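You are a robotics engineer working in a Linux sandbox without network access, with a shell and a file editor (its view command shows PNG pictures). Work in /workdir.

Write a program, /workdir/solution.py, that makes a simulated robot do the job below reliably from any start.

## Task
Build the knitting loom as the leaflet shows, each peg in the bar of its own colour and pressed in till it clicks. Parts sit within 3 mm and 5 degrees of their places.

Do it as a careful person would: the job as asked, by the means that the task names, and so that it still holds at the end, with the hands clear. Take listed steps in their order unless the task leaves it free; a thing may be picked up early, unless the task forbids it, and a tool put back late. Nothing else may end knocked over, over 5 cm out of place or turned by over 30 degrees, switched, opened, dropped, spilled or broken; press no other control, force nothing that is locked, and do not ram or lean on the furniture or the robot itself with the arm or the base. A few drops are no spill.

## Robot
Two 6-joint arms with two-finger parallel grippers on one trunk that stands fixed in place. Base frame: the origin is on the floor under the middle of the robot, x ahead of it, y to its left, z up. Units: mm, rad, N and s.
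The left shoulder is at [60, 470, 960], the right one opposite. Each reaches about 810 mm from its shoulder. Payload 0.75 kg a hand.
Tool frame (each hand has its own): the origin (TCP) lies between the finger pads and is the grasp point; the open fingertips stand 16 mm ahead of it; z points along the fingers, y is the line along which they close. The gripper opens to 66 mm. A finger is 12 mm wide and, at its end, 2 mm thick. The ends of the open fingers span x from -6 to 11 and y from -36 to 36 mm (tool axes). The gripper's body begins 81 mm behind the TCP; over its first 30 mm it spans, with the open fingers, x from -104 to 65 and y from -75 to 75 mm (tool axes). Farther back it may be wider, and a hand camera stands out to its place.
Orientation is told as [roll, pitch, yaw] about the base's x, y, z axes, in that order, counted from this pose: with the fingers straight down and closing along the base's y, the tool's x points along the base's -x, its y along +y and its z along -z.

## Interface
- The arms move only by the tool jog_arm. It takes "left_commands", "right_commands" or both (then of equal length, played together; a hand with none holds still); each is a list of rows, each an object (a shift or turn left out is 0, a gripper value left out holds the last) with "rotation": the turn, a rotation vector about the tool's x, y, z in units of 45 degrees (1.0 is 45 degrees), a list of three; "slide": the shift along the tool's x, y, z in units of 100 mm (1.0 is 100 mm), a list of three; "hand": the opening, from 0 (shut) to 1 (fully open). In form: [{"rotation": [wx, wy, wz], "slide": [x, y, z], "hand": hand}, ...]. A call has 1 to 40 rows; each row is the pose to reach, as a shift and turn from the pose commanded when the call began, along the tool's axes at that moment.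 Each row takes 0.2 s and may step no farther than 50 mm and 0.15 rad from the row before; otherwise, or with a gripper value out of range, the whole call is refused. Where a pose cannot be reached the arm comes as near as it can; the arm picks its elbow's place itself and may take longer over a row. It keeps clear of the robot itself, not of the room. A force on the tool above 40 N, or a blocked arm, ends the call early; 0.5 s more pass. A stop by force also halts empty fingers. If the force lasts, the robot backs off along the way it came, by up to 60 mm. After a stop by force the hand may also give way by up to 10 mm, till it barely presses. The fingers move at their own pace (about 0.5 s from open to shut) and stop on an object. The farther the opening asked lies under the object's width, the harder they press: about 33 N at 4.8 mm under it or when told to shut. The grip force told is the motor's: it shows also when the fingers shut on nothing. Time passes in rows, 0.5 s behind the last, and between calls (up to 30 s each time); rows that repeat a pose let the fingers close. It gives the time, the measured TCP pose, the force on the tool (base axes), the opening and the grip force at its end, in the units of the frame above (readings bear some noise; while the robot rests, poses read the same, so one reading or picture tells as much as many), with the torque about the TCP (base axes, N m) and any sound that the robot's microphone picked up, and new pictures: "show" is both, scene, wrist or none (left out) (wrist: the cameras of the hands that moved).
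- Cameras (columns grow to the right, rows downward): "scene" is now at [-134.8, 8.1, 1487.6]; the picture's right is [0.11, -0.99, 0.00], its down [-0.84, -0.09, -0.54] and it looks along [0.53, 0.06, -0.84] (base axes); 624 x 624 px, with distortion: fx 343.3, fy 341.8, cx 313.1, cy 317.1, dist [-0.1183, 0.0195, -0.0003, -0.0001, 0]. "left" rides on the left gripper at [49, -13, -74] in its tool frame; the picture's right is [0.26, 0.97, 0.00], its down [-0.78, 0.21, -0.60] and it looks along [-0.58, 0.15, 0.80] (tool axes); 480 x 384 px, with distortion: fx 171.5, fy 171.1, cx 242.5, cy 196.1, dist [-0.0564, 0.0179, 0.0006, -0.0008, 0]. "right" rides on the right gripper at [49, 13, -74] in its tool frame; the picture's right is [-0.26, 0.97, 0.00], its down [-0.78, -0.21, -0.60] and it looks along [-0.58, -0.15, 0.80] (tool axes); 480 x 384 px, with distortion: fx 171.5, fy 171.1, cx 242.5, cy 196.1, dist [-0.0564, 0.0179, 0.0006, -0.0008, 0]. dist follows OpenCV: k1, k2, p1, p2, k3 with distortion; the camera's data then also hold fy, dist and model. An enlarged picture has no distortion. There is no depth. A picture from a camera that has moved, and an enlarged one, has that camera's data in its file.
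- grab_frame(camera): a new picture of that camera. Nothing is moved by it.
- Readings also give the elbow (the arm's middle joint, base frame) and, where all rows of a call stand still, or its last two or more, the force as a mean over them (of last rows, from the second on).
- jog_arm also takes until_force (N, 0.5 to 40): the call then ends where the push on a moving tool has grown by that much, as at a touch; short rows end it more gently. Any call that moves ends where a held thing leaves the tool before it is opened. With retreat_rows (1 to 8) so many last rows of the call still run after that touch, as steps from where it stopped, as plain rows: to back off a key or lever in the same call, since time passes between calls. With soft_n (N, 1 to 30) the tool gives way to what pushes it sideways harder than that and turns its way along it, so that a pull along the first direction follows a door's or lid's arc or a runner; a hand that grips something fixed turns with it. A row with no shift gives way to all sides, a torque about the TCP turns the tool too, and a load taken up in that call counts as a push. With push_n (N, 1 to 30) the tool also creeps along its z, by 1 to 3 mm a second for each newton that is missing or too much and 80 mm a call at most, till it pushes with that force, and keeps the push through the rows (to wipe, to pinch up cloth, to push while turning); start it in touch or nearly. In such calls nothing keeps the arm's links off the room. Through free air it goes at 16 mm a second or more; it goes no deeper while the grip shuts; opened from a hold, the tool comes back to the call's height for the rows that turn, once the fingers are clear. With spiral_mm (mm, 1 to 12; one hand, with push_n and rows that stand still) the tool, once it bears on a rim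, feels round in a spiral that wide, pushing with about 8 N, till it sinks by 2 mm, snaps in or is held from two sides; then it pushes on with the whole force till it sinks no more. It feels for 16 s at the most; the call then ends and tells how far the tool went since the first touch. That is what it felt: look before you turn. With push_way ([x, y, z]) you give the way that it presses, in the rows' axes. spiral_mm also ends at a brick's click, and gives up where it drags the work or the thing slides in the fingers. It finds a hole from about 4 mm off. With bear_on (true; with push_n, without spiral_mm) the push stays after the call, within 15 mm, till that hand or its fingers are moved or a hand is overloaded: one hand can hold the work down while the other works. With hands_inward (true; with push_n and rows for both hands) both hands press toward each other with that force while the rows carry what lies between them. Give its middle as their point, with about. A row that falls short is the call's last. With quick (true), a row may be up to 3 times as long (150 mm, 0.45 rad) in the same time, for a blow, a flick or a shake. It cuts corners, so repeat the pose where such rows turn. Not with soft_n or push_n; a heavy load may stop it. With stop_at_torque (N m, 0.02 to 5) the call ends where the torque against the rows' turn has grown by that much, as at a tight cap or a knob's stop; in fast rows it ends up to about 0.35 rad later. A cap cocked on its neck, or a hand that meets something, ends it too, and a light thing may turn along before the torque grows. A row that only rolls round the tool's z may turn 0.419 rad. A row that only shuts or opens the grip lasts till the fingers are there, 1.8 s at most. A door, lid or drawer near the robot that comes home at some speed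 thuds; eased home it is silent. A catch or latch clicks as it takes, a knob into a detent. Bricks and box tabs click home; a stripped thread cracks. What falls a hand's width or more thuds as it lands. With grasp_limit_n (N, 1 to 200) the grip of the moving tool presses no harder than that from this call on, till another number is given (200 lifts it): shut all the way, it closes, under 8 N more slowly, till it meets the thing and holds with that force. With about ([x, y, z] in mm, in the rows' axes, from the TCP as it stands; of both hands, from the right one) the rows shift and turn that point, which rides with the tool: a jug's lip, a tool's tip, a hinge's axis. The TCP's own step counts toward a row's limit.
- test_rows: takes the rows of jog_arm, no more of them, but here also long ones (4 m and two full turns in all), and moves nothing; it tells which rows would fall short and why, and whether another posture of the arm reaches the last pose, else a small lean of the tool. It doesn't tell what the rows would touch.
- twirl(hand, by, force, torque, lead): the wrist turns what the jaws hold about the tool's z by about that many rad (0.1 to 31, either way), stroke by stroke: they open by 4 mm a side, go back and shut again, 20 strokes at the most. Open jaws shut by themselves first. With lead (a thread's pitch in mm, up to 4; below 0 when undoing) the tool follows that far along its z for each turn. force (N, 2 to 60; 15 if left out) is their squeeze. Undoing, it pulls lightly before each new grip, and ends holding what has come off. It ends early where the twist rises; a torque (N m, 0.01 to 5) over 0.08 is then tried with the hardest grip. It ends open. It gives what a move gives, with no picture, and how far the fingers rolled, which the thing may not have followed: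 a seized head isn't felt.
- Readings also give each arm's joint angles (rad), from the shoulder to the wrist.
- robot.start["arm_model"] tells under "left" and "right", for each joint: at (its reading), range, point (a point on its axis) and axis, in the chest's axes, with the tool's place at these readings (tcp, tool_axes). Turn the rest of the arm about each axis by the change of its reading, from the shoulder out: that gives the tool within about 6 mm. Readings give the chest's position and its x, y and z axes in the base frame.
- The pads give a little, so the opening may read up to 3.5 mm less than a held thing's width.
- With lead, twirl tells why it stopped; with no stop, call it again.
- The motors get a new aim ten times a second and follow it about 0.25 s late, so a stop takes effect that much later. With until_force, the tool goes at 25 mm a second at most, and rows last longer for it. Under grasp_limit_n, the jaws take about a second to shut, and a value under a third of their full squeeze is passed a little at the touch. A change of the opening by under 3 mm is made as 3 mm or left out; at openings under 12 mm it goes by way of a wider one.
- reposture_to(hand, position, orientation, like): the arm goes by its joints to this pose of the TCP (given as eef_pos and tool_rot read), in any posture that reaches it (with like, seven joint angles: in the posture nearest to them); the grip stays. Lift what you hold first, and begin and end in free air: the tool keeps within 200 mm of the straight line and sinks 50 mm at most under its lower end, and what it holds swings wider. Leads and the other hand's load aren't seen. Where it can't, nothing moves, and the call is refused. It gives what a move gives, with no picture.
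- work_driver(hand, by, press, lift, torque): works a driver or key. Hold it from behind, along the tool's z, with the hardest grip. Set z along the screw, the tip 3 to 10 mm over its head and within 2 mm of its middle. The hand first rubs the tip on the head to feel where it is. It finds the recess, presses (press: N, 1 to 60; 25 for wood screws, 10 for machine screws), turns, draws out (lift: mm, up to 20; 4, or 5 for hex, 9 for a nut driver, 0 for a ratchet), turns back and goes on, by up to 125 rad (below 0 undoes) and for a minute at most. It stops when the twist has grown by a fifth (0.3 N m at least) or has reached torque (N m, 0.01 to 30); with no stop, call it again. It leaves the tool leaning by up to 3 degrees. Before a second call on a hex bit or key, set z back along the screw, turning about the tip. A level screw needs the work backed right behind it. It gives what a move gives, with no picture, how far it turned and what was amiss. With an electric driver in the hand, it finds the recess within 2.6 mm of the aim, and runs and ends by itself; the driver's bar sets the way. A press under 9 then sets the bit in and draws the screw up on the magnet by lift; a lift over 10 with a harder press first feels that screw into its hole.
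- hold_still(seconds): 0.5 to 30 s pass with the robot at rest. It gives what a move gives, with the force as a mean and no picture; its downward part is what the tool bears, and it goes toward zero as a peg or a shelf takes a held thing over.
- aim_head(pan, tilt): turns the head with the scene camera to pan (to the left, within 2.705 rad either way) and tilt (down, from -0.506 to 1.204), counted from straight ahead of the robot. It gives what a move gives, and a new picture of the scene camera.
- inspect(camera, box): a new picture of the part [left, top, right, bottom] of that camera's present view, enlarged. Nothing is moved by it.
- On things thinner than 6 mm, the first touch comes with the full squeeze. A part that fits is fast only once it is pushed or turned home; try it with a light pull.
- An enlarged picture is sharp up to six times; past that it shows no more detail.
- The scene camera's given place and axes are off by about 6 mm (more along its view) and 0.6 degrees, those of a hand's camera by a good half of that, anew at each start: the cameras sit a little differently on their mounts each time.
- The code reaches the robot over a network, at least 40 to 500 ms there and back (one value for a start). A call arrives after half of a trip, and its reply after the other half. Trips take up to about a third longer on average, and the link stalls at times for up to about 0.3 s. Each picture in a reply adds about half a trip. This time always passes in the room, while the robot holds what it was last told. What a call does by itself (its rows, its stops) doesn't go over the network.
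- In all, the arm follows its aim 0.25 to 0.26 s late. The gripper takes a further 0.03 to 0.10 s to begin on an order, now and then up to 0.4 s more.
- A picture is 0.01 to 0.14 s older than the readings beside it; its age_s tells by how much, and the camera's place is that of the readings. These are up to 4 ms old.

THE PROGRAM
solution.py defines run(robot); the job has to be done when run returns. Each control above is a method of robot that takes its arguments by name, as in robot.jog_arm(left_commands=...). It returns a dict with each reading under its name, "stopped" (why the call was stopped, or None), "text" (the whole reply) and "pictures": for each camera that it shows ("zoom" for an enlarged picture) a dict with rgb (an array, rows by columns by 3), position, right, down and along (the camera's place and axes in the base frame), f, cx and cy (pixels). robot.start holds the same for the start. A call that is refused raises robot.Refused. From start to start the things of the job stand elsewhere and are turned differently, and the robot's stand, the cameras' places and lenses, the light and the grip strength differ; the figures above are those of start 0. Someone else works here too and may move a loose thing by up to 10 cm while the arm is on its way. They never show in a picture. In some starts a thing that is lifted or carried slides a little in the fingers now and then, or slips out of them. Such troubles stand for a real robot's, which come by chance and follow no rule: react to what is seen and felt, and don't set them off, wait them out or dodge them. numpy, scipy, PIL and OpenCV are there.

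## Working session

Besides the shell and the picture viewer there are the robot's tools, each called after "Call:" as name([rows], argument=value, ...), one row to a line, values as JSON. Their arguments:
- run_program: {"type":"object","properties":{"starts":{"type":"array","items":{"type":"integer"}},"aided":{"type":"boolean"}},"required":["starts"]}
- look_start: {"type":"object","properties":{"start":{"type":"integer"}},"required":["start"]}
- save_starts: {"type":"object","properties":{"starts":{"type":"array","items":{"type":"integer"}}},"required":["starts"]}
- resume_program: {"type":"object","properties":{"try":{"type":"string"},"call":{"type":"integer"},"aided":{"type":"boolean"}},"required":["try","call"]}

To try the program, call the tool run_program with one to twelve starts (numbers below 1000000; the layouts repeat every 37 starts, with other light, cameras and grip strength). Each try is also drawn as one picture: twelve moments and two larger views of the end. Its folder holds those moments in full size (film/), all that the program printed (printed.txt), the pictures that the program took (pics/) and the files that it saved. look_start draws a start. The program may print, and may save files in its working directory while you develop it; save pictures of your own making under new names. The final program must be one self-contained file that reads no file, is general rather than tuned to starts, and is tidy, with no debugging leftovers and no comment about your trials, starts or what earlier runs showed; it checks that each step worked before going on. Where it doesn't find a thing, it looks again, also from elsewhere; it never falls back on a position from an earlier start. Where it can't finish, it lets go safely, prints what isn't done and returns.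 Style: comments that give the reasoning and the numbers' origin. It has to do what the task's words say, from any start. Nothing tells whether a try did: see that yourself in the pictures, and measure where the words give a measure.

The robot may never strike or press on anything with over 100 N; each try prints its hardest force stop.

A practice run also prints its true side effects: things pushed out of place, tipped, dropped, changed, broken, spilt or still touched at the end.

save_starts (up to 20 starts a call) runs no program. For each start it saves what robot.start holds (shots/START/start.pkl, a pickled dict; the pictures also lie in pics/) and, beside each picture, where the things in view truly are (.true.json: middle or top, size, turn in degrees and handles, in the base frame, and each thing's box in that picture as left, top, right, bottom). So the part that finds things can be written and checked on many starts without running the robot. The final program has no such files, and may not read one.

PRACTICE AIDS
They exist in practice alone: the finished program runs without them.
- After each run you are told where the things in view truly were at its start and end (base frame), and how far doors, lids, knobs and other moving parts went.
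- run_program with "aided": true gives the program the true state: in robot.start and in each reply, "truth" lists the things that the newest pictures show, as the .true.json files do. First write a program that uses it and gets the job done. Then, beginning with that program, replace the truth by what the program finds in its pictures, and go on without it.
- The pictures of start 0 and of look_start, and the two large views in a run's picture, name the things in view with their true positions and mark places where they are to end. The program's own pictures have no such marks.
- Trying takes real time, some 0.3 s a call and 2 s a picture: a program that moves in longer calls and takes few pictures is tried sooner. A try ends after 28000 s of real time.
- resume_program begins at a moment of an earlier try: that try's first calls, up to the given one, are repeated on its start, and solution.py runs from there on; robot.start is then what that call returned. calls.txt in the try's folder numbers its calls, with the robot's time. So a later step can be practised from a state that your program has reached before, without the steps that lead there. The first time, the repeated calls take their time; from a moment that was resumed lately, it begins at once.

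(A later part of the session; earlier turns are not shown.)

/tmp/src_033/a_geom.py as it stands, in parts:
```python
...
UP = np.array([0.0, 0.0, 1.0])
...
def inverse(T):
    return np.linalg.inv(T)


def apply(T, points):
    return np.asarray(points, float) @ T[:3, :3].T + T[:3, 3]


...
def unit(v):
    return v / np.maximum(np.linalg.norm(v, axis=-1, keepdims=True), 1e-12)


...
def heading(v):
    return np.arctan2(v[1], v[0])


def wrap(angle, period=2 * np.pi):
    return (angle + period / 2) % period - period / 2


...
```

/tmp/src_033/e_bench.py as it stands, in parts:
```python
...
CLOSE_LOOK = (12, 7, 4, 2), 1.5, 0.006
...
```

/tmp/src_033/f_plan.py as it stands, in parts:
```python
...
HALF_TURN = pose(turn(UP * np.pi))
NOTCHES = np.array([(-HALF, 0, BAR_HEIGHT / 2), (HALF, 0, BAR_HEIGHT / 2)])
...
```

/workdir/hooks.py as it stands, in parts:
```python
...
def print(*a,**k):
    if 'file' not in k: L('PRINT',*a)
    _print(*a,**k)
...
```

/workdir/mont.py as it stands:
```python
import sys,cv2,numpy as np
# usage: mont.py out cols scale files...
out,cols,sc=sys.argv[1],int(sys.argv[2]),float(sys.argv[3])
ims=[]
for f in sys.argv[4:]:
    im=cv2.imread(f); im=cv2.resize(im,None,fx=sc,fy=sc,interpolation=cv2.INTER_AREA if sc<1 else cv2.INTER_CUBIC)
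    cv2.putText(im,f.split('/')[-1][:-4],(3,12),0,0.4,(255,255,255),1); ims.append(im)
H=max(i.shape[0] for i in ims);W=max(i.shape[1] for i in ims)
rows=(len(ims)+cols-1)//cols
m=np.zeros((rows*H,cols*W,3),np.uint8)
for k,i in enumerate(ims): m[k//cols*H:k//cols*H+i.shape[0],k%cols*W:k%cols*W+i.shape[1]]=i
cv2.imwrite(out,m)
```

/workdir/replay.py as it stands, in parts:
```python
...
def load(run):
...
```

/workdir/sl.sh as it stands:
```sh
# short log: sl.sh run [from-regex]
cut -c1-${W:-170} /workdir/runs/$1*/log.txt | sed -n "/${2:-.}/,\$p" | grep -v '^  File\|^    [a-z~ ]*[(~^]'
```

View /workdir/m.png

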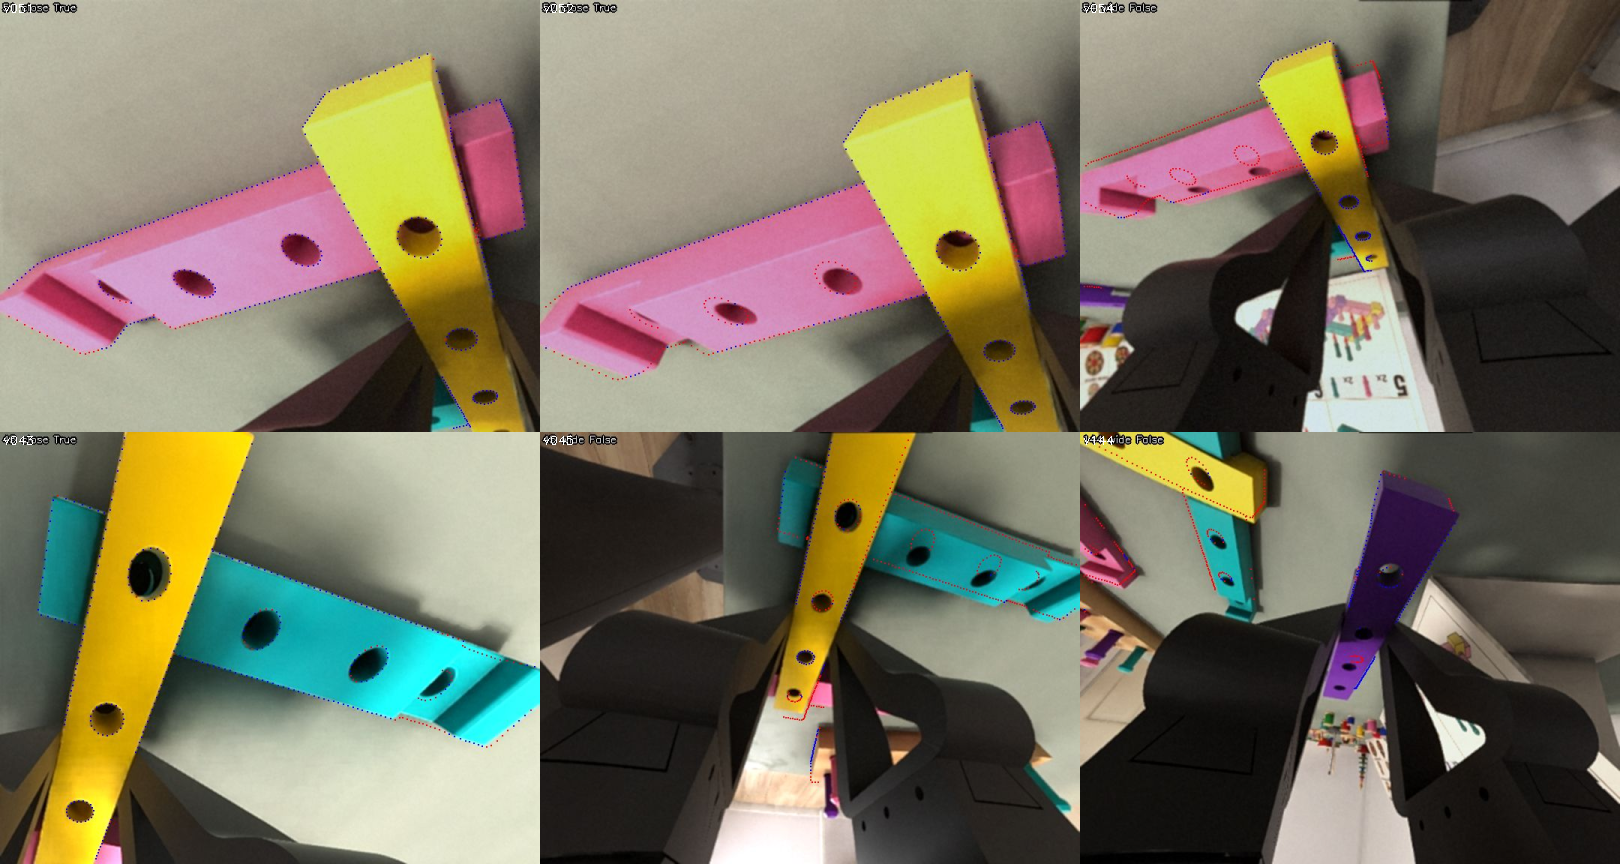

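```bash
cd /workdir && cat > cross.py <<'E'
exec(open('/workdir/replay.py').read())
for d in sorted(sum([glob.glob('/workdir/runs/'+a+'*') for a in sys.argv[1:]],[])):
    S=load(d); rows=[]
    for i,s in enumerate(S):
        D={n:T for n,c,T,f,h in s['parts']}; h=[n for n,c,T,f,held in s['parts'] if held]; fo=[n for n,c,T,f,held in s['parts'] if f and not held]
        if not h or h[0][:4] not in('yell','purp') or 'bar' not in h[0] or not fo: rows.append(None); continue
        T=D[h[0]]; near=fo[0]; far='teal bar' if near=='pink bar' else 'pink bar'; o=[]
        for n in(near,far):
            N=apply(D[n],NOTCHES); H=apply(T,NOTCHES); k=np.linalg.norm(N[:,None]-H[None],axis=2); a,b=np.unravel_index(k.argmin(),k.shape)
            out=unit((H[b]-H[1-b])*(1,1,0)); e=H[b]-N[a]; o.append((e@out,e@np.cross(UP,out),e[2]))
        rows.append((i+1,s['pre']['side'][0],h[0][:3],np.array(o),s['ok']))
    for a,b,c in zip(rows,rows[1:],rows[2:]+[None]):
        if a and b and 10<a[3][0,2]<15.5 and b[3][0,2]<a[3][0,2]-.5:
            print(d[-7:],a[0],a[1],a[2],'near al %5.2f ac %5.2f far al %5.2f ac %5.2f h %4.1f %4.1f'%(*a[3][0,:2],*a[3][1,:2],*a[3][:,2]),'-> al %5.2f h %4.1f %4.1f'%(b[3][0,0],*b[3][:,2]),'-> %s'%('%4.1f %4.1f'%tuple(c[3][:,2]) if c and c[4] else 'NO' if c else ''))
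E
python3 cross.py 033 032
```

```text
start12 243 r yel near al  0.32 ac  0.23 far al -1.05 ac -0.38 h 12.2 12.9 -> al  0.00 h  3.2  3.9 ->  0.2  0.9
start12 260 l pur near al  0.17 ac  0.76 far al -0.72 ac -0.83 h 11.2 10.9 -> al -0.18 h  5.1  4.9 ->  0.6  0.5
_start2 35 l yel near al  1.32 ac  0.00 far al -0.12 ac -0.49 h 11.8 11.3 -> al  0.04 h  5.1  4.9 ->  0.0 -0.2
_start2 52 l pur near al -1.04 ac -0.00 far al -0.03 ac -0.54 h 12.0 12.1 -> al -1.27 h  3.1  3.1 ->  0.9  1.0
_start0 31 l yel near al  0.63 ac  0.25 far al  0.52 ac  0.34 h 12.2 12.1 -> al  0.11 h  5.2  5.1 ->  0.3  0.2
_start0 50 l pur near al  0.13 ac -0.62 far al  0.54 ac  0.11 h 12.5 12.2 -> al  0.32 h  5.4  5.1 ->  0.2  0.0
start10 39 l yel near al  0.67 ac  0.32 far al  0.40 ac  0.97 h 12.2 11.7 -> al -0.13 h  5.5  4.8 ->  1.0  0.4
start10 50 l pur near al  0.60 ac  0.37 far al  0.30 ac -0.01 h 11.6 11.4 -> al -0.20 h  3.2  3.0 ->  0.8  0.4
start11 54 l yel near al  1.29 ac -0.02 far al -0.03 ac  0.57 h 13.1 13.4 -> al  0.13 h  4.2  4.5 ->  0.5  1.0
start11 68 l pur near al -0.54 ac -0.34 far al  0.68 ac -0.64 h 11.4 11.1 -> al -0.86 h  8.5  9.5 -> 23.1 22.8
start11 74 l pur near al -0.60 ac -0.22 far al -0.66 ac -0.65 h 11.3 11.6 -> al -1.05 h  8.7  9.4 -> 
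start11 117 l yel near al  0.29 ac  0.44 far al -0.69 ac -0.15 h 10.9 10.5 -> al -0.01 h  4.2  4.0 ->  1.4  1.2
start11 130 l pur near al -0.12 ac  0.10 far al -0.76 ac -0.06 h 13.6 13.3 -> al -0.02 h  3.4  3.3 ->  0.8  1.0
start12 51 r yel near al  1.51 ac  0.14 far al  0.52 ac -0.54 h 12.2 12.1 -> al  1.18 h  6.2  6.9 -> NO
start12 79 r yel near al  1.71 ac  0.28 far al  0.19 ac -0.35 h 12.2 11.7 -> al  1.21 h  6.9  7.5 -> NO
start12 99 r yel near al  0.09 ac  0.07 far al  1.50 ac -0.61 h 12.4 12.5 -> al  0.01 h  4.2  4.1 ->  0.6  0.1
start12 117 l pur near al  0.50 ac -0.08 far al -0.29 ac -0.23 h 12.6 12.9 -> al -0.07 h  3.1  2.8 ->  0.5  0.3
start14 52 l yel near al  0.43 ac  0.05 far al  0.35 ac  0.08 h 13.1 12.6 -> al  0.06 h  3.9  3.2 ->  1.5  0.8
start14 74 l pur near al -0.05 ac  0.75 far al -0.79 ac -0.48 h 10.6 10.5 -> al -0.15 h  5.8  5.9 ->  0.3  0.7
start17 50 l yel near al  0.26 ac -0.06 far al  0.17 ac  0.03 h 12.1 12.1 -> al -0.10 h  3.5  3.1 ->  1.2  1.0
start17 75 l pur near al  0.51 ac -0.18 far al -0.47 ac  0.39 h 12.4 12.4 -> al  0.28 h  5.9  5.8 ->  0.2  0.1
start19 37 l yel near al  0.34 ac  0.32 far al  1.05 ac -0.32 h 11.4 10.9 -> al  0.03 h  5.9  4.8 ->  1.6  1.2
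start19 57 l pur near al -0.35 ac  0.29 far al -0.19 ac -0.40 h 11.9 12.3 -> al  0.01 h  4.2  4.5 ->  0.4  0.7
start38 64 l yel near al  1.72 ac  0.24 far al -0.45 ac -0.17 h 11.9 11.2 -> al  0.39 h  7.4  7.7 -> 22.5 22.8
start38 69 l yel near al  0.91 ac -0.25 far al  0.66 ac  0.20 h 12.1 11.9 -> al  0.09 h  5.4  5.3 ->  1.2  1.0
start38 88 l pur near al  0.90 ac  0.05 far al  0.14 ac -0.06 h 11.6 12.0 -> al  0.28 h  4.1  4.0 ->  1.3  1.2
start40 47 l yel near al  0.23 ac  0.04 far al  0.27 ac -0.23 h 11.8 12.1 -> al  0.13 h  3.2  3.6 ->  0.3  0.7
start40 71 l pur near al -0.08 ac  0.46 far al -0.26 ac -0.99 h 11.1 11.2 -> al  0.15 h  5.6  6.2 ->  0.2  0.7
start44 42 l yel near al  1.40 ac -0.04 far al -0.15 ac  0.10 h 12.6 12.3 -> al  2.64 h  7.4  7.2 -> NO
start44 68 l yel near al  1.49 ac -0.12 far al  0.19 ac -0.04 h 12.2 12.0 -> al  2.81 h  7.8  7.6 -> 22.6 21.8
start44 72 l yel near al  0.47 ac -0.14 far al  1.18 ac  0.04 h 12.0 11.9 -> al  0.08 h  5.0  4.9 -> -0.1  0.1
start44 91 l pur near al  0.98 ac -0.15 far al  0.94 ac  0.15 h 12.0 12.0 -> al  0.22 h  5.3  5.3 -> -0.2 -0.4
_start5 59 l yel near al  1.13 ac -0.30 far al  0.57 ac  0.93 h 11.4 11.1 -> al  2.08 h  8.3  8.3 -> 22.7 22.4
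_start5 63 l yel near al  1.84 ac  0.16 far al -0.14 ac  0.01 h 12.7 12.4 -> al  2.78 h  8.3  8.3 -> 
_start5 99 l yel near al  0.54 ac  0.36 far al  0.35 ac  0.27 h 12.3 12.1 -> al  0.02 h  4.1  3.5 ->  1.0  0.5
_start5 111 l pur near al  0.30 ac  0.05 far al  0.53 ac -0.63 h 12.7 12.7 -> al  0.12 h  2.5  2.3 ->  0.3  0.4
start53 73 l yel near al  0.68 ac -0.30 far al  0.36 ac -0.05 h 12.3 12.4 -> al  0.14 h  4.0  4.0 ->  1.3  1.3
start53 111 l yel near al  0.74 ac  0.11 far al -0.09 ac  0.52 h 11.8 11.6 -> al  0.06 h  3.6  2.7 ->  0.3 -0.7
start53 127 l pur near al -0.47 ac  0.48 far al -0.46 ac -0.42 h 12.0 12.1 -> al -0.67 h  7.8  6.9 -> 21.5 20.9
start53 140 l pur near al -0.56 ac  1.11 far al -1.06 ac -0.61 h 13.3 12.4 -> al -1.15 h  8.3  7.5 -> 
start53 181 l yel near al  0.86 ac -0.09 far al  0.19 ac -0.12 h 13.3 13.3 -> al  0.06 h  4.7  4.4 ->  0.3  0.1
start53 196 l pur near al  1.34 ac  0.33 far al -0.62 ac -0.39 h 10.3 10.2 -> al -0.10 h  7.4  7.4 ->  0.4  0.4
```

```bash
cd /workdir && python3 - <<'E'
exec(open('/workdir/replay.py').read())
def rel(s):
    d={n:T for n,c,T,f,h in s['parts']}
    t,p=d['teal bar'],d['pink bar']
    if t[0,0]<0: t=t@HALF_TURN
    R=inverse(t)@p
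    return np.array([R[0,3],R[1,3]+90,np.degrees(wrap(heading(R[:3,0]),np.pi)),R[2,3]])
for d in sorted(glob.glob('runs/033*')):
  S=load(d[5:]); last=None; out=[]
  for i,s in enumerate(S):
    if not any(n=='pink bar' for n,*_ in s['parts']) or not any(n=='teal bar' for n,*_ in s['parts']): continue
    r=rel(s)
    if abs(r[:2]).max()>10: continue
    if s['pre']['side'] and any(h and n=='pink bar' for n,c,T,f,h in s['parts']): last=(i+1,r,s['pre']['side'][0],np.sign(s['pose'][1,1]))
    if not s['pre']['side'] and s['pre']['look']==CLOSE_LOOK:
        if last: out.append('%d%s%+d hand %.1f h%.1f d(%.1f %.1f %.1f)'%(last[0],last[2],last[3],last[1][1],last[1][3],*(r-last[1])[:3]))
        last=None; fin=r
  print(d[-7:],'final %.2f'%fin[1],' | '.join(out))
E
```

```text
_start0 final -0.15 23l+1 hand 0.8 h0.4 d(-0.7 0.1 -0.3)
start10 final -0.21 22l+1 hand 0.7 h1.3 d(0.3 0.5 0.5) | 30l+1 hand 0.6 h0.8 d(0.1 0.3 0.3)
start11 final -0.23 21l+1 hand 0.2 h0.9 d(-0.0 0.6 -0.1) | 33l+1 hand 0.6 h-0.1 d(-0.5 0.7 -0.3) | 45l+1 hand 0.6 h0.4 d(-0.8 0.7 -0.1)
start12 final -0.06 30l+1 hand 0.1 h2.0 d(-0.4 1.0 -0.4) | 40l+1 hand 0.6 h0.6 d(-0.1 0.8 -0.0) | 69l+1 hand 0.4 h0.6 d(0.0 1.0 0.1)
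start14 final -0.14 30l+1 hand 0.3 h0.7 d(-0.5 0.7 -0.3) | 43l+1 hand -0.2 h0.8 d(-1.1 0.5 -0.6)
start17 final -0.31 32l+1 hand 0.3 h0.7 d(0.9 0.4 0.5) | 41l+1 hand 0.6 h-0.3 d(0.6 0.1 0.5)
start19 final -0.21 29l+1 hand 0.2 h0.8 d(0.1 0.7 0.0)
start38 final -0.15 33l+1 hand 0.9 h0.4 d(-0.6 1.2 -0.8) | 44l+1 hand 0.4 h0.1 d(-0.6 0.8 -0.5)
start40 final -0.14 24l+1 hand 0.4 h0.7 d(0.3 0.8 0.5) | 34l+1 hand 0.0 h0.8 d(0.1 0.8 0.7)
start44 final -0.22 24l+1 hand 0.1 h1.2 d(-0.4 1.0 -0.4) | 33l+1 hand 0.3 h0.0 d(-0.2 0.8 0.0) | 60l+1 hand 0.5 h1.0 d(-0.2 1.1 0.0)
_start5 final -0.25 27l+1 hand 0.3 h0.3 d(-0.1 0.9 -0.2) | 42l+1 hand 0.6 h1.3 d(-1.8 0.8 0.5) | 55l+1 hand 0.4 h0.4 d(-0.1 0.9 -0.1) | 171l+1 hand -0.2 h0.7 d(0.2 1.2 0.1)
start53 final -0.25 27l+1 hand 0.3 h0.3 d(-0.1 0.9 -0.2) | 42l+1 hand 0.6 h1.3 d(-1.8 0.8 0.5) | 55l+1 hand 0.4 h0.4 d(-0.1 0.9 -0.1) | 171l+1 hand -0.2 h0.7 d(0.2 1.2 0.1)
```

```bash
cd /workdir && grep -n 'lay_bar\|pick_bar\|PRINT' runs/033_start53/log.txt | sed -n '20,32p' | tr '\n' ' '; echo; W=150 sh sl.sh 033_start53 "^pick_bar c3[01][0-9].*purple" | head -36; python3 mont.py m.png 3 0.75 runs/033_start53/v127.jpg runs/033_start53/v128.jpg runs/033_start53/v141.jpg runs/033_start11/v068.jpg runs/033_start11/v069.jpg runs/033_start11/v075.jpg
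```

```text
239:lay_bar c285 t455 left 257:pick_bar c306 t483 purple bar 264:lay_bar c316 t501 left 310:PRINT Looking again: the purple bar does not go into its place. 316:lay_bar c373 t583 left 321:PRINT Looking again: cannot make out the purple bar. 327:lay_bar c383 t601 left 344:pick_bar c402 t628 yellow bar 352:lay_bar c412 t645 left 362:pick_bar c425 t665 pink bar 369:lay_bar c435 t682 left 381:pick_bar c450 t704 yellow bar 388:lay_bar c460 t721 left 
pick_bar c306 t483 purple bar
      choose_bar_grasp left [-10.07   0.    21.53] z[ 0.3   0.   -0.96] y[0. 1. 0.] True strain 0.9 
 v116 c309 l wide w OK [15.3  6.4 -2.9  1.6  0.9 -1.2] purplebb 313:0.99  
 v117 c311 l close w OK [14.8  6.3 -3.1  1.5  1.  -1.2] purplebb 301:0.89  
      miss 1.42 h24.0 a0.4 F[ 2. -1.  2.] w32.0 lag[-2.1  3.4 -6.6] 
 v118 c313 l close w OK [14.5  6.2 -3.   1.5  0.9 -1.2] purplebb 236:0.79  
      seek_held 131:0.64 [-3.84  2.83 26.51] x[-53.32   2.65  20.82] z[-20.84   0.14 -53.38] w19.1 
lay_bar c316 t501 left
 v119 c319 l wide w OK [13.2  7.1 -3.5  1.8 -0.9 -1.3] tealbarb 263:0.96 purplebb 185:0.48  grip [-3.2  3.  26.9] [-22.   0. -53.]
 v120 c321 l close z OK [13.   7.3 -3.8  1.8 -0.8 -1.3] tealbarb 233:0.96 purplebb 179:0.53  grip [-3.3  2.9 26.6] [-22.   0. -53.]
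      miss 0.86 h22.5 a0.5 F[ 1. -2.  2.] w19.1 lag[-2.3  3.3 -6.6] 
 v121 c323 l close z OK [13.   7.3 -4.1  1.9 -0.8 -1.3] tealbarb 231:0.95 purplebb 177:0.52  grip [-3.6  2.9 26.5] [-22.   0. -53.]
      miss 1.80 h21.6 a0.8 F[ 1. -1.  2.] w19.1 lag[-2.   4.  -6.2] 
 v122 c325 l close z OK [13.   7.3 -3.9  1.8 -0.8 -1.3] tealbarb 231:0.89 purplebb 177:0.54  grip [-3.5  2.9 26.4] [-22.   0. -53.]
      miss 1.05 h21.5 a0.2 F[ 1. -1.  2.] w19.1 lag[-2.2  3.6 -5.8] 
 v123 c327 l close z OK [13.   7.2 -3.8  1.8 -0.8 -1.3] tealbarb 238:0.93 purplebb 180:0.52  grip [-3.5  2.8 26.3] [-22.   0. -53.]
      miss 0.80 h22.2 a0.2 F[ 0. -1.  3.] w19.1 lag[-2.1  3.2 -5.7] 
 v124 c329 l close z OK [12.9  7.  -4.   2.  -0.8 -1.3] tealbarb 222:0.94 purplebb 171:0.49  grip [-3.4  2.8 26.3] [-22.   0. -53.]
      miss 1.94 h11.9 a0.7 F[-1.  1.  3.] w19.1 lag[-2.1  3.2 -5.7] 
 v125 c332 l close z OK [13.   6.9 -3.6  2.1 -1.1 -1.3] tealbarb 217:0.88 purplebb 180:0.52  grip [-3.5  2.8 26.2] [-22.   0. -53.]
      miss 1.60 h23.6 a0.5 F[ 1. -2.  4.] w19.1 lag[-2.7  3.3 -6.2] 
 v126 c334 l close z OK [12.9  6.8 -4.   2.1 -0.9 -1.3] tealbarb 235:0.89 purplebb 178:0.52  grip [-3.5  2.8 26.3] [-22.   0. -53.]
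      miss 0.78 h22.1 a0.1 F[ 1. -1.  3.] w19.1 lag[-3.   3.4 -6.4] 
 v127 c336 l close z OK [12.9  6.8 -4.1  2.1 -0.7 -1.3] tealbarb 219:0.89 purplebb 166:0.53  grip [-3.4  2.8 26.3] [-22.   0. -53.]
      miss 0.48 h12.1 a0.1 F[ 1. -2.  4.] w19.1 lag[-3.   3.4 -6.4] 
 v128 c338 l close z OK [12.8  6.6 -4.   1.8 -0.6 -1.3] tealbarb 221:0.95 purplebb 161:0.42  grip [-3.2  2.8 26.4] [-23.   0. -53.]
      miss 1.14 h7.8 a1.4 F[-8.  7.  7.] w19.1 lag[-3.   3.4 -6.4] 
 v129 c341 l close z OK [12.7  6.2 -4.4  2.1 -0.8 -1.3] tealbarb 259:0.86 purplebb 183:0.52  grip [-3.2  2.8 26.4] [-23.   0. -53.]
      miss 1.79 h21.5 a0.5 F[ 1. -0.  4.] w19.1 lag[-3.1  3.5 -6.3] 
 v130 c343 l close z OK [12.6  6.3 -4.   2.  -0.7 -1.3] tealbarb 234:0.92 purplebb 181:0.55  grip [-3.3  2.7 26.2] [-23.   0. -53.]
      miss 0.67 h22.5 a0.3 F[ 1. -2.  3.] w19.1 lag[-3.1  3.4 -6.2] 
 v131 c345 l close z OK [12.7  6.1 -4.2  1.9 -0.7 -1.3] tealbarb 224:0.89 purplebb 173:0.51  grip [-3.2  2.7 26.3] [-23.   0. -53.]
      miss 1.32 h12.3 a0.3 F[ 0. -0.  2.] w19.1 lag[-3.1  3.4 -6.2] 
 v132 c348 l close z OK [12.9  6.1 -4.2  1.8 -0.7 -1.3] tealbarb 228:0.92 purplebb 181:0.52  grip [-3.3  2.7 26.2] [-23.   0. -53.]
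      miss 0.39 h22.3 a0.3 F[ 1. -1.  3.] w19.1 lag[-2.6  3.5 -6.1] 
 v133 c350 l close z OK [12.8  5.9 -4.1  1.8 -0.7 -1.3] tealbarb 216:0.91 purplebb 172:0.53  grip [-3.2  2.8 26.4] [-23.   0. -53.]
```

View /workdir/m.png

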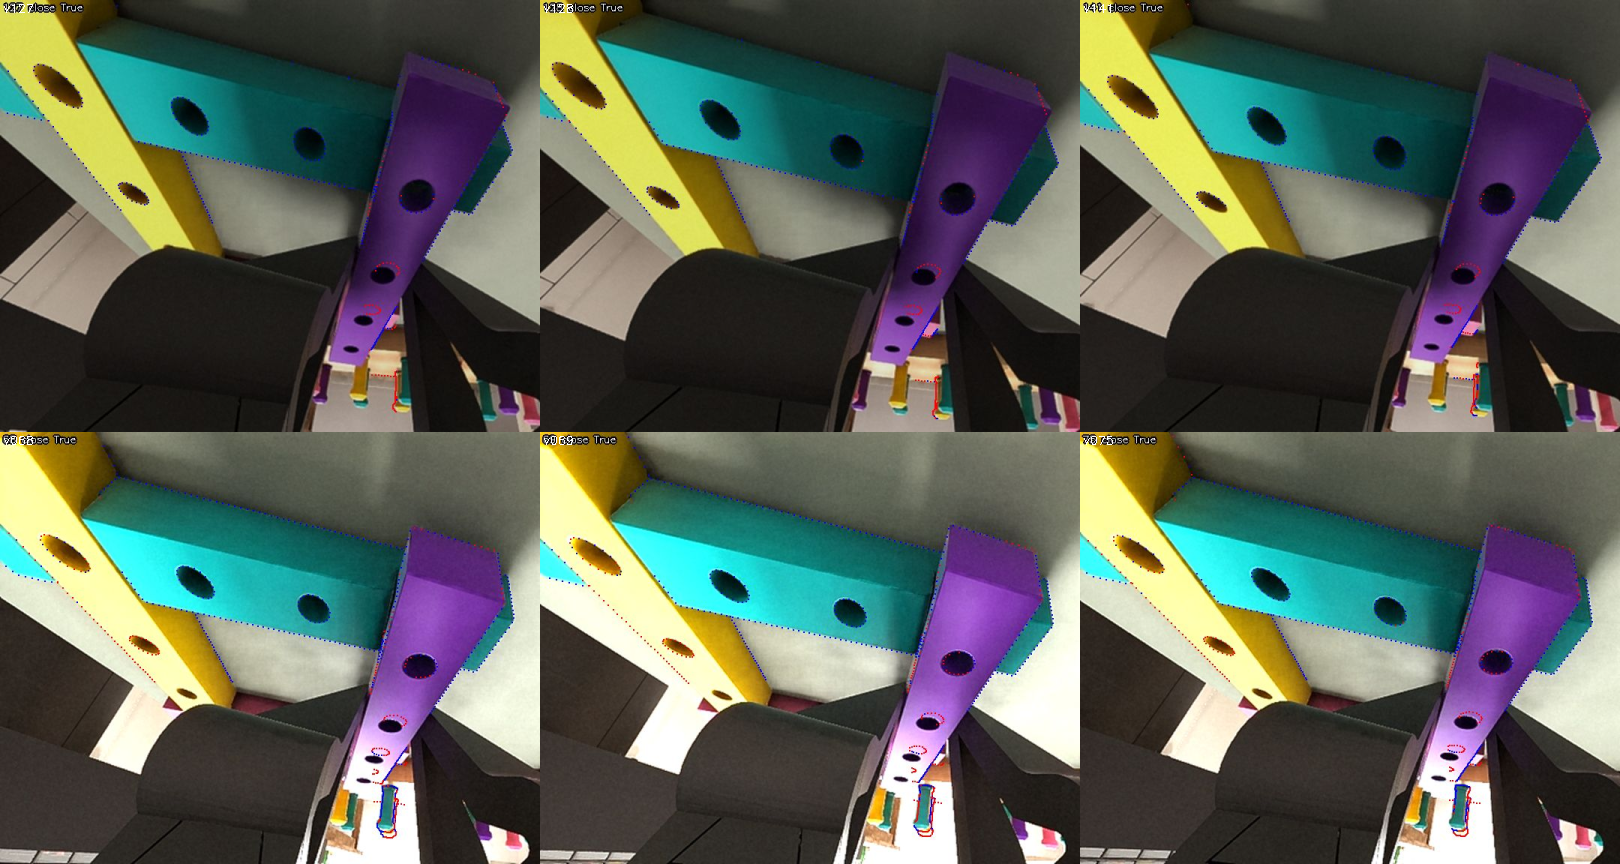

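```bash
cd /workdir && wc -l src/*.py && cat src/a_geom.py src/b_shapes.py
```

```text
   94 src/a_geom.py
  224 src/b_shapes.py
  270 src/c_vision.py
  239 src/d_hand.py
  238 src/e_bench.py
  170 src/f_plan.py
  396 src/g_build.py
 1631 total
"""Builds the knitting loom: four notched bars joined to a square, then twelve pegs.

The arms are soft and their readings are off by millimetres and degrees, so nothing is
done blind: the outlines of the known shapes are fitted to the hand camera's pictures,
which gives the held part and its goal in one frame, and the hand is corrected until
they agree. Lengths are in mm, angles in rad, poses are 4 x 4 matrices.
"""
from copy import copy
from itertools import product

import cv2
import numpy as np

# ---------------------------------------------------------------- geometry

TABLE = 740.0                       # height of the table top
UP = np.array([0.0, 0.0, 1.0])
FINGERS_DOWN = np.diag([-1.0, 1.0, -1.0])   # the tool's axes at roll = pitch = yaw = 0


def turn(vector):
    """Rotation matrix of a rotation vector."""
    return cv2.Rodrigues(np.asarray(vector, float))[0]


def turn_vector(R):
    """Rotation vector of a rotation matrix (exact for the smallest turns too)."""
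    sine = np.array([R[2, 1] - R[1, 2], R[0, 2] - R[2, 0], R[1, 0] - R[0, 1]]) / 2
    size, cosine = np.linalg.norm(sine), (np.trace(R[:3, :3]) - 1) / 2
    if cosine < -0.9:
        return cv2.Rodrigues(np.ascontiguousarray(R[:3, :3]))[0].ravel()
    return sine * np.arctan2(size, cosine) / max(size, 1e-12)


def pose(R=np.eye(3), p=(0, 0, 0)):
    T = np.eye(4)
    T[:3, :3], T[:3, 3] = R, p
    return T


def shift(*p):
    return pose(p=np.ravel(p))


def flat(x, y, yaw):
    """Pose of a thing that lies on the table."""
    return pose(turn(UP * yaw), (x, y, TABLE))


def inverse(T):
    return np.linalg.inv(T)


def apply(T, points):
    return np.asarray(points, float) @ T[:3, :3].T + T[:3, 3]


def nudged(T, change):
    """T shifted by change[:3] and turned about its own origin by change[3:] (base axes)."""
    return pose(turn(change[3:]) @ T[:3, :3], T[:3, 3] + change[:3])


def difference(A, B):
    """The change that nudges B onto A."""
    return np.r_[A[:3, 3] - B[:3, 3], turn_vector(A[:3, :3] @ B[:3, :3].T)]


def unit(v):
    return v / np.maximum(np.linalg.norm(v, axis=-1, keepdims=True), 1e-12)


def dot(a, b):
    return (a * b).sum(-1)


def heading(v):
    return np.arctan2(v[1], v[0])


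def wrap(angle, period=2 * np.pi):
    return (angle + period / 2) % period - period / 2


def from_axes(axes, position):
    """Pose from three axes that were rounded, squared up again."""
    u, _, vt = np.linalg.svd(np.array(axes, float).T)
    return pose(u @ vt, position)


def tool_turn(yaw, tilt):
    """Fingers pointing down, then swung out towards yaw by tilt; the camera hangs low."""
    return turn(UP * yaw) @ turn([0, -tilt, 0]) @ FINGERS_DOWN


# ---------------------------------------------------------------- shapes
# Sizes were measured in enlarged hand-camera pictures. Each shape tells which lines of
# sight it blocks, and lists points of its outline as seen from an eye: rows of
# [point, tangent, outward direction, is the rim of a hole].

TEAL, PINK, YELLOW, PURPLE, WOOD, DARK, UNKNOWN = range(1, 8)
NAMES = {TEAL: "teal", PINK: "pink", YELLOW: "yellow", PURPLE: "purple"}
BAR_LENGTH, BAR_WIDTH, BAR_HEIGHT = 132.0, 20.0, 18.0
HOLES = (-45.0, -15.0, 15.0, 45.0)  # along a bar; the outer two lie in the notches
SPAN = 90.0                         # between the notches, and so between parallel bars
RACK_LENGTH, RACK_WIDTH, RACK_HEIGHT = 214.0, 68.0, 20.0
PIN, PEG_LENGTH = 14.0, 47.4        # a peg's origin is the tip of its pin
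SLOTS = [shift(36.0 * (i - 2.5), y, RACK_HEIGHT - PIN) for y in (19.0, -19.0) for i in range(6)]
PAD = np.array([3.0, 0.0, 9.0])     # the middle of the fingertips' pads, in the tool's frame


def passes_through(normals, limits, eye, points):
    """Which lines from the eye to the points cross the solid normals @ p <= limits."""
    rate, room = (points - eye) @ normals.T, limits - normals @ eye
    at = room / np.where(abs(rate) < 1e-9, 1e-9, rate)
    enter = np.where(rate <= -1e-9, at, 0).max(1)
    leave = np.where(rate > -1e-9, at, 1).min(1)
    return np.maximum(enter, 0) < np.minimum(leave, 1)


def signed_distance(beyond):
    """From how far a point lies beyond a solid's faces in each direction; below 0 inside."""
    return np.linalg.norm(np.maximum(beyond, 0), axis=-1) + np.minimum(beyond.max(-1), 0)


class Prism:
    """A side profile (x, z), drawn out across y, with holes from above."""

    def __init__(self, colour, profile, width, blocks, holes=(), spacing=1.5):
        self.colour, half = colour, width / 2
        self.blocks = [(np.array([x0, -half, z0]), np.array([x1, half, z1]))
                       for x0, x1, z0, z1 in blocks]
        corners = np.array([(x, 0, z) for x, z in profile], float)
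        following = np.roll(corners, -1, 0)
        self.centre = (corners.min(0) + corners.max(0)) / 2
        self.radius = np.hypot(np.linalg.norm(corners - self.centre, axis=1).max(), half)
        across = np.array([0.0, 1.0, 0.0])
        normals = np.cross(across, unit(following - corners))
        normals *= np.sign(np.cross(following, corners)[:, 1].sum())    # point them outward
        creases = []                # start, end and the normals of the two faces
        for i, (a, b) in enumerate(zip(corners, following)):
            creases += [(a + s * half * across, b + s * half * across, normals[i], s * across)
                        for s in (-1, 1)]
            if dot(normals[i - 1], b - a) < 0:
                creases.append((a - half * across, a + half * across, normals[i - 1], normals[i]))
        rows = []
        for a, b, first, second in creases:
            count = int(max(1, np.linalg.norm(b - a) // spacing))
            rows += [np.r_[a + (b - a) * (j + 0.5) / count, unit(b - a), first, second]
                     for j in range(count)]
        self.creases = np.array(rows)
        ring = [np.array([np.cos(a), np.sin(a), 0]) for a in np.arange(20) * np.pi / 10]
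        self.rims = np.array([np.r_[hole + 4.15 * u, np.cross(UP, u), -u, 1]
                              for hole in holes for u in ring]).reshape(-1, 10)

    def blocks_sight(self, eye, points):
        faces = np.r_[np.eye(3), -np.eye(3)]
        return np.any([passes_through(faces, np.r_[high, -low] - 0.15, eye, points)
                       for low, high in self.blocks], 0)

    def outline(self, eye):
        point, tangent, first, second = np.split(self.creases, 4, 1)
        edge = (dot(eye - point, first) > 0) != (dot(eye - point, second) > 0)
        return np.r_[np.c_[point, tangent, first + second, 0 * point[:, 0]][edge], self.rims]

    def distance(self, points):
        return np.min([signed_distance(np.maximum(low - points, points - high))
                       for low, high in self.blocks], 0)


def bar_shape(colour):
    """Teal and pink lie with their notches up, yellow and purple with them down."""
    end, top, floor, half, chamfer = BAR_LENGTH / 2, BAR_HEIGHT, BAR_HEIGHT / 2, 10.5, 1.0
    profile = [(-end, 0), (end, 0), (end, top)]
    for x in (SPAN / 2, -SPAN / 2):
        profile += [(x + half + chamfer, top), (x + half, top - chamfer), (x + half, floor),
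                    (x - half, floor), (x - half, top - chamfer), (x - half - chamfer, top)]
    profile.append((-end, top))
    inner, outer = SPAN / 2 - half - chamfer / 2, SPAN / 2 + half + chamfer / 2
    blocks = [(-end, end, 0, floor), (-end, -outer, 0, top), (-inner, inner, 0, top),
              (outer, end, 0, top)]
    holes = [np.array([x, 0, top]) for x in HOLES]
    if colour in (YELLOW, PURPLE):
        profile = [(x, top - z) for x, z in profile]
        blocks = [(x0, x1, top - z1, top - z0) for x0, x1, z0, z1 in blocks]
    else:
        holes[0][2] = holes[3][2] = floor
    return Prism(colour, profile, BAR_WIDTH, blocks, holes)


def rack_shape():
    end, top = RACK_LENGTH / 2, RACK_HEIGHT
    return Prism(WOOD, [(-end, 0), (end, 0), (end, top), (-end, top)], RACK_WIDTH,
                 [(-end, end, 0, top)], [apply(slot, PIN * UP) for slot in SLOTS], 3.0)


class PegShape:
    """Pin, collar, shaft and head, as (height, radius) turned about z."""
    PROFILE = np.array([(0, 2.4), (1.6, 3.7), (PIN, 3.7), (PIN, 5.9), (16.6, 5.9), (17.5, 4.9),
                        (40, 4.9), (42.2, 6.5), (45, 6.5), (PEG_LENGTH, 4.1)])
    colour, centre, radius = UNKNOWN, UP * PEG_LENGTH / 2, PEG_LENGTH / 2 + 1

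    def __init__(self):
        cones = np.c_[self.PROFILE[:-1], self.PROFILE[1:]]
        self.cones = cones[cones[:, 2] > cones[:, 0]]

    def blocks_sight(self, eye, points):
        z0, r0, z1, r1 = self.cones.T
        ray, slope = points - eye, (r1 - r0) / (z1 - z0)
        rise = np.where(abs(ray[:, 2:]) < 1e-9, 1e-9, ray[:, 2:])
        ends = (z0 + 0.02 - eye[2]) / rise, (z1 - 0.02 - eye[2]) / rise
        low, high = np.maximum(np.minimum(*ends), 0), np.minimum(np.maximum(*ends), 1)
        # Along a ray, distance from the axis squared less radius squared is a parabola.
        start, growth = r0 - 0.1 + slope * (eye[2] - z0), slope * rise
        a = dot(ray[:, :2], ray[:, :2])[:, None] - growth ** 2
        b = (ray[:, :2] @ eye[:2])[:, None] - start * growth
        c = eye[:2] @ eye[:2] - start ** 2
        vertex = np.clip(-b / np.where(abs(a) < 1e-9, 1e-9, a), low, high)
        least = np.min([a * t * t + 2 * b * t + c for t in (low, high, vertex)], 0)
        return ((low < high) & (least < 0)).any(1)

    def outline(self, eye):
        angles = np.arange(36) * np.pi / 18
        out = np.c_[np.cos(angles), np.sin(angles), 0 * angles]
        steps = unit(np.diff(np.r_[[(0, 0)], self.PROFILE, [(PEG_LENGTH, 0)]], axis=0))
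        normals = out * steps[:, :1, None] - UP * steps[:, 1:, None]
        point = out * self.PROFILE[:, 1:, None] + UP * self.PROFILE[:, :1, None]
        edge = (dot(eye - point, normals[:-1]) > 0) != (dot(eye - point, normals[1:]) > 0)
        rows = [np.concatenate([point, np.broadcast_to(np.cross(UP, out), point.shape),
                                normals[:-1] + normals[1:]], 2)[edge]]
        for z0, r0, z1, r1 in self.cones:
            grazing = (r0 + (r1 - r0) / (z1 - z0) * (eye[2] - z0)) / max(np.hypot(*eye[:2]), 1e-6)
            if abs(grazing) < 1:
                count = int(np.ceil((z1 - z0) / 0.8))
                t = (np.arange(count)[:, None] + 0.5) / count
                for angle in heading(eye) + np.arccos(grazing) * np.array([-1, 1]):
                    u = np.array([np.cos(angle), np.sin(angle), 0])
                    line = u * (r1 - r0) + UP * (z1 - z0)
                    rows.append(np.c_[u * r0 + UP * z0 + line * t, 0 * t + unit(line), 0 * t + u])
        rows = np.vstack(rows)
        return np.c_[rows, np.zeros(len(rows))]

    def distance(self, points):
        """Signed, to a cylinder as wide as the head."""
        return signed_distance(np.stack([np.hypot(points[..., 0], points[..., 1]) - 6.5,
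                                         abs(points[..., 2] - PEG_LENGTH / 2) - PEG_LENGTH / 2], -1))


class FingerShape:
    """The two wedge-shaped fingers in the tool's frame, at a given opening."""
    colour, centre, radius = DARK, np.zeros(3), 150.0
    TIP, BACK, FRONT, THICK = 16.0, -1.8, 7.6, 3.4      # the tip's z, its x from-to, its y
    BACK_SLOPE, FRONT_SLOPE, INNER_SLOPE, OUTER_SLOPE = 0.37, 0.21, 0.11, 0.41

    def __init__(self, opening):
        self.half = opening / 2

    def section(self, s):
        """x from-to and outer y of a finger, s behind its tip."""
        return (self.BACK - self.BACK_SLOPE * s, self.FRONT + self.FRONT_SLOPE * s,
                self.half + self.THICK + self.OUTER_SLOPE * s)

    def blocks_sight(self, eye, points):
        wedge = np.array([(0, 0, 1), (0, -1, 0), (-1, 0, self.BACK_SLOPE),
                          (1, 0, self.FRONT_SLOPE), (0, 1, self.OUTER_SLOPE)])
        back, front, outer = self.section(self.TIP)
        root = np.r_[np.eye(3), -np.eye(3)]     # the bulge where a finger is mounted
        solids = ((wedge, np.array([self.TIP, -self.half, -back, front, outer]) - 0.2),
                  (root, np.array([29, self.half + 31, -43, 35, -self.half - 3, 90])))
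        return np.any([passes_through(faces * (1, s, 1), limits, eye, points)
                       for faces, limits in solids for s in (-1, 1)], 0)

    def surface(self):
        """Points on the fingers, the camera and the gripper's body, to test for room."""
        points = []
        for s in np.arange(0, 81, 4):
            back, front, outer = self.section(s)
            inner = self.half + self.INNER_SLOPE * s
            points += [(x, sign * y, self.TIP - s) for x in np.linspace(back, front, 4)
                       for y in np.linspace(inner, outer, 4) for sign in (-1, 1)]
        points += [(x, y, -81) for x in np.linspace(-104, 65, 15) for y in np.linspace(-75, 75, 13)]
        return np.array(points + [(x, y, -70) for x in (40, 50, 60) for y in range(-30, 31, 10)])

    def outline(self, eye):
        (back, front, outer), (back2, front2, outer2) = self.section(0), self.section(20)
        inner, z = self.half, self.TIP
        lines = np.array([
            [(back, inner, z), (front, inner, z), (0, -1, 1)],
            [(back, inner, z), (back2, inner + 20 * self.INNER_SLOPE, z - 20), (0, -1, 0)],
            [(front, outer, z), (front2, outer2, z - 20), (1, 0, 1)]])
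        return np.array([np.r_[a + (b - a) * t, unit(b - a), out, 0]
                         for a, b, out in np.r_[lines, lines * (1, -1, 1)]
                         for t in np.linspace(0.12, 0.88, 12)])


class Part:
    """A shape at a pose, and the part that it stands in or is joined to."""

    def __init__(self, shape, T, host=None):
        self.shape, self.colour, self.T, self.host = shape, shape and shape.colour, T, host
        self.tally = np.zeros((2, 2, 2))        # of the last fit; see support()

    @property
    def root(self):
        return self.host.root if self.host else self

    @property
    def middle(self):
        return apply(self.T, self.shape.centre)

    @property
    def name(self):
        kind = "peg" if isinstance(self.shape, PegShape) else "bar"
        return f"{NAMES[self.colour]} {kind}" if self.colour in NAMES else "rack"

    def distance(self, points):
        return self.shape.distance(apply(inverse(self.T), points))
```

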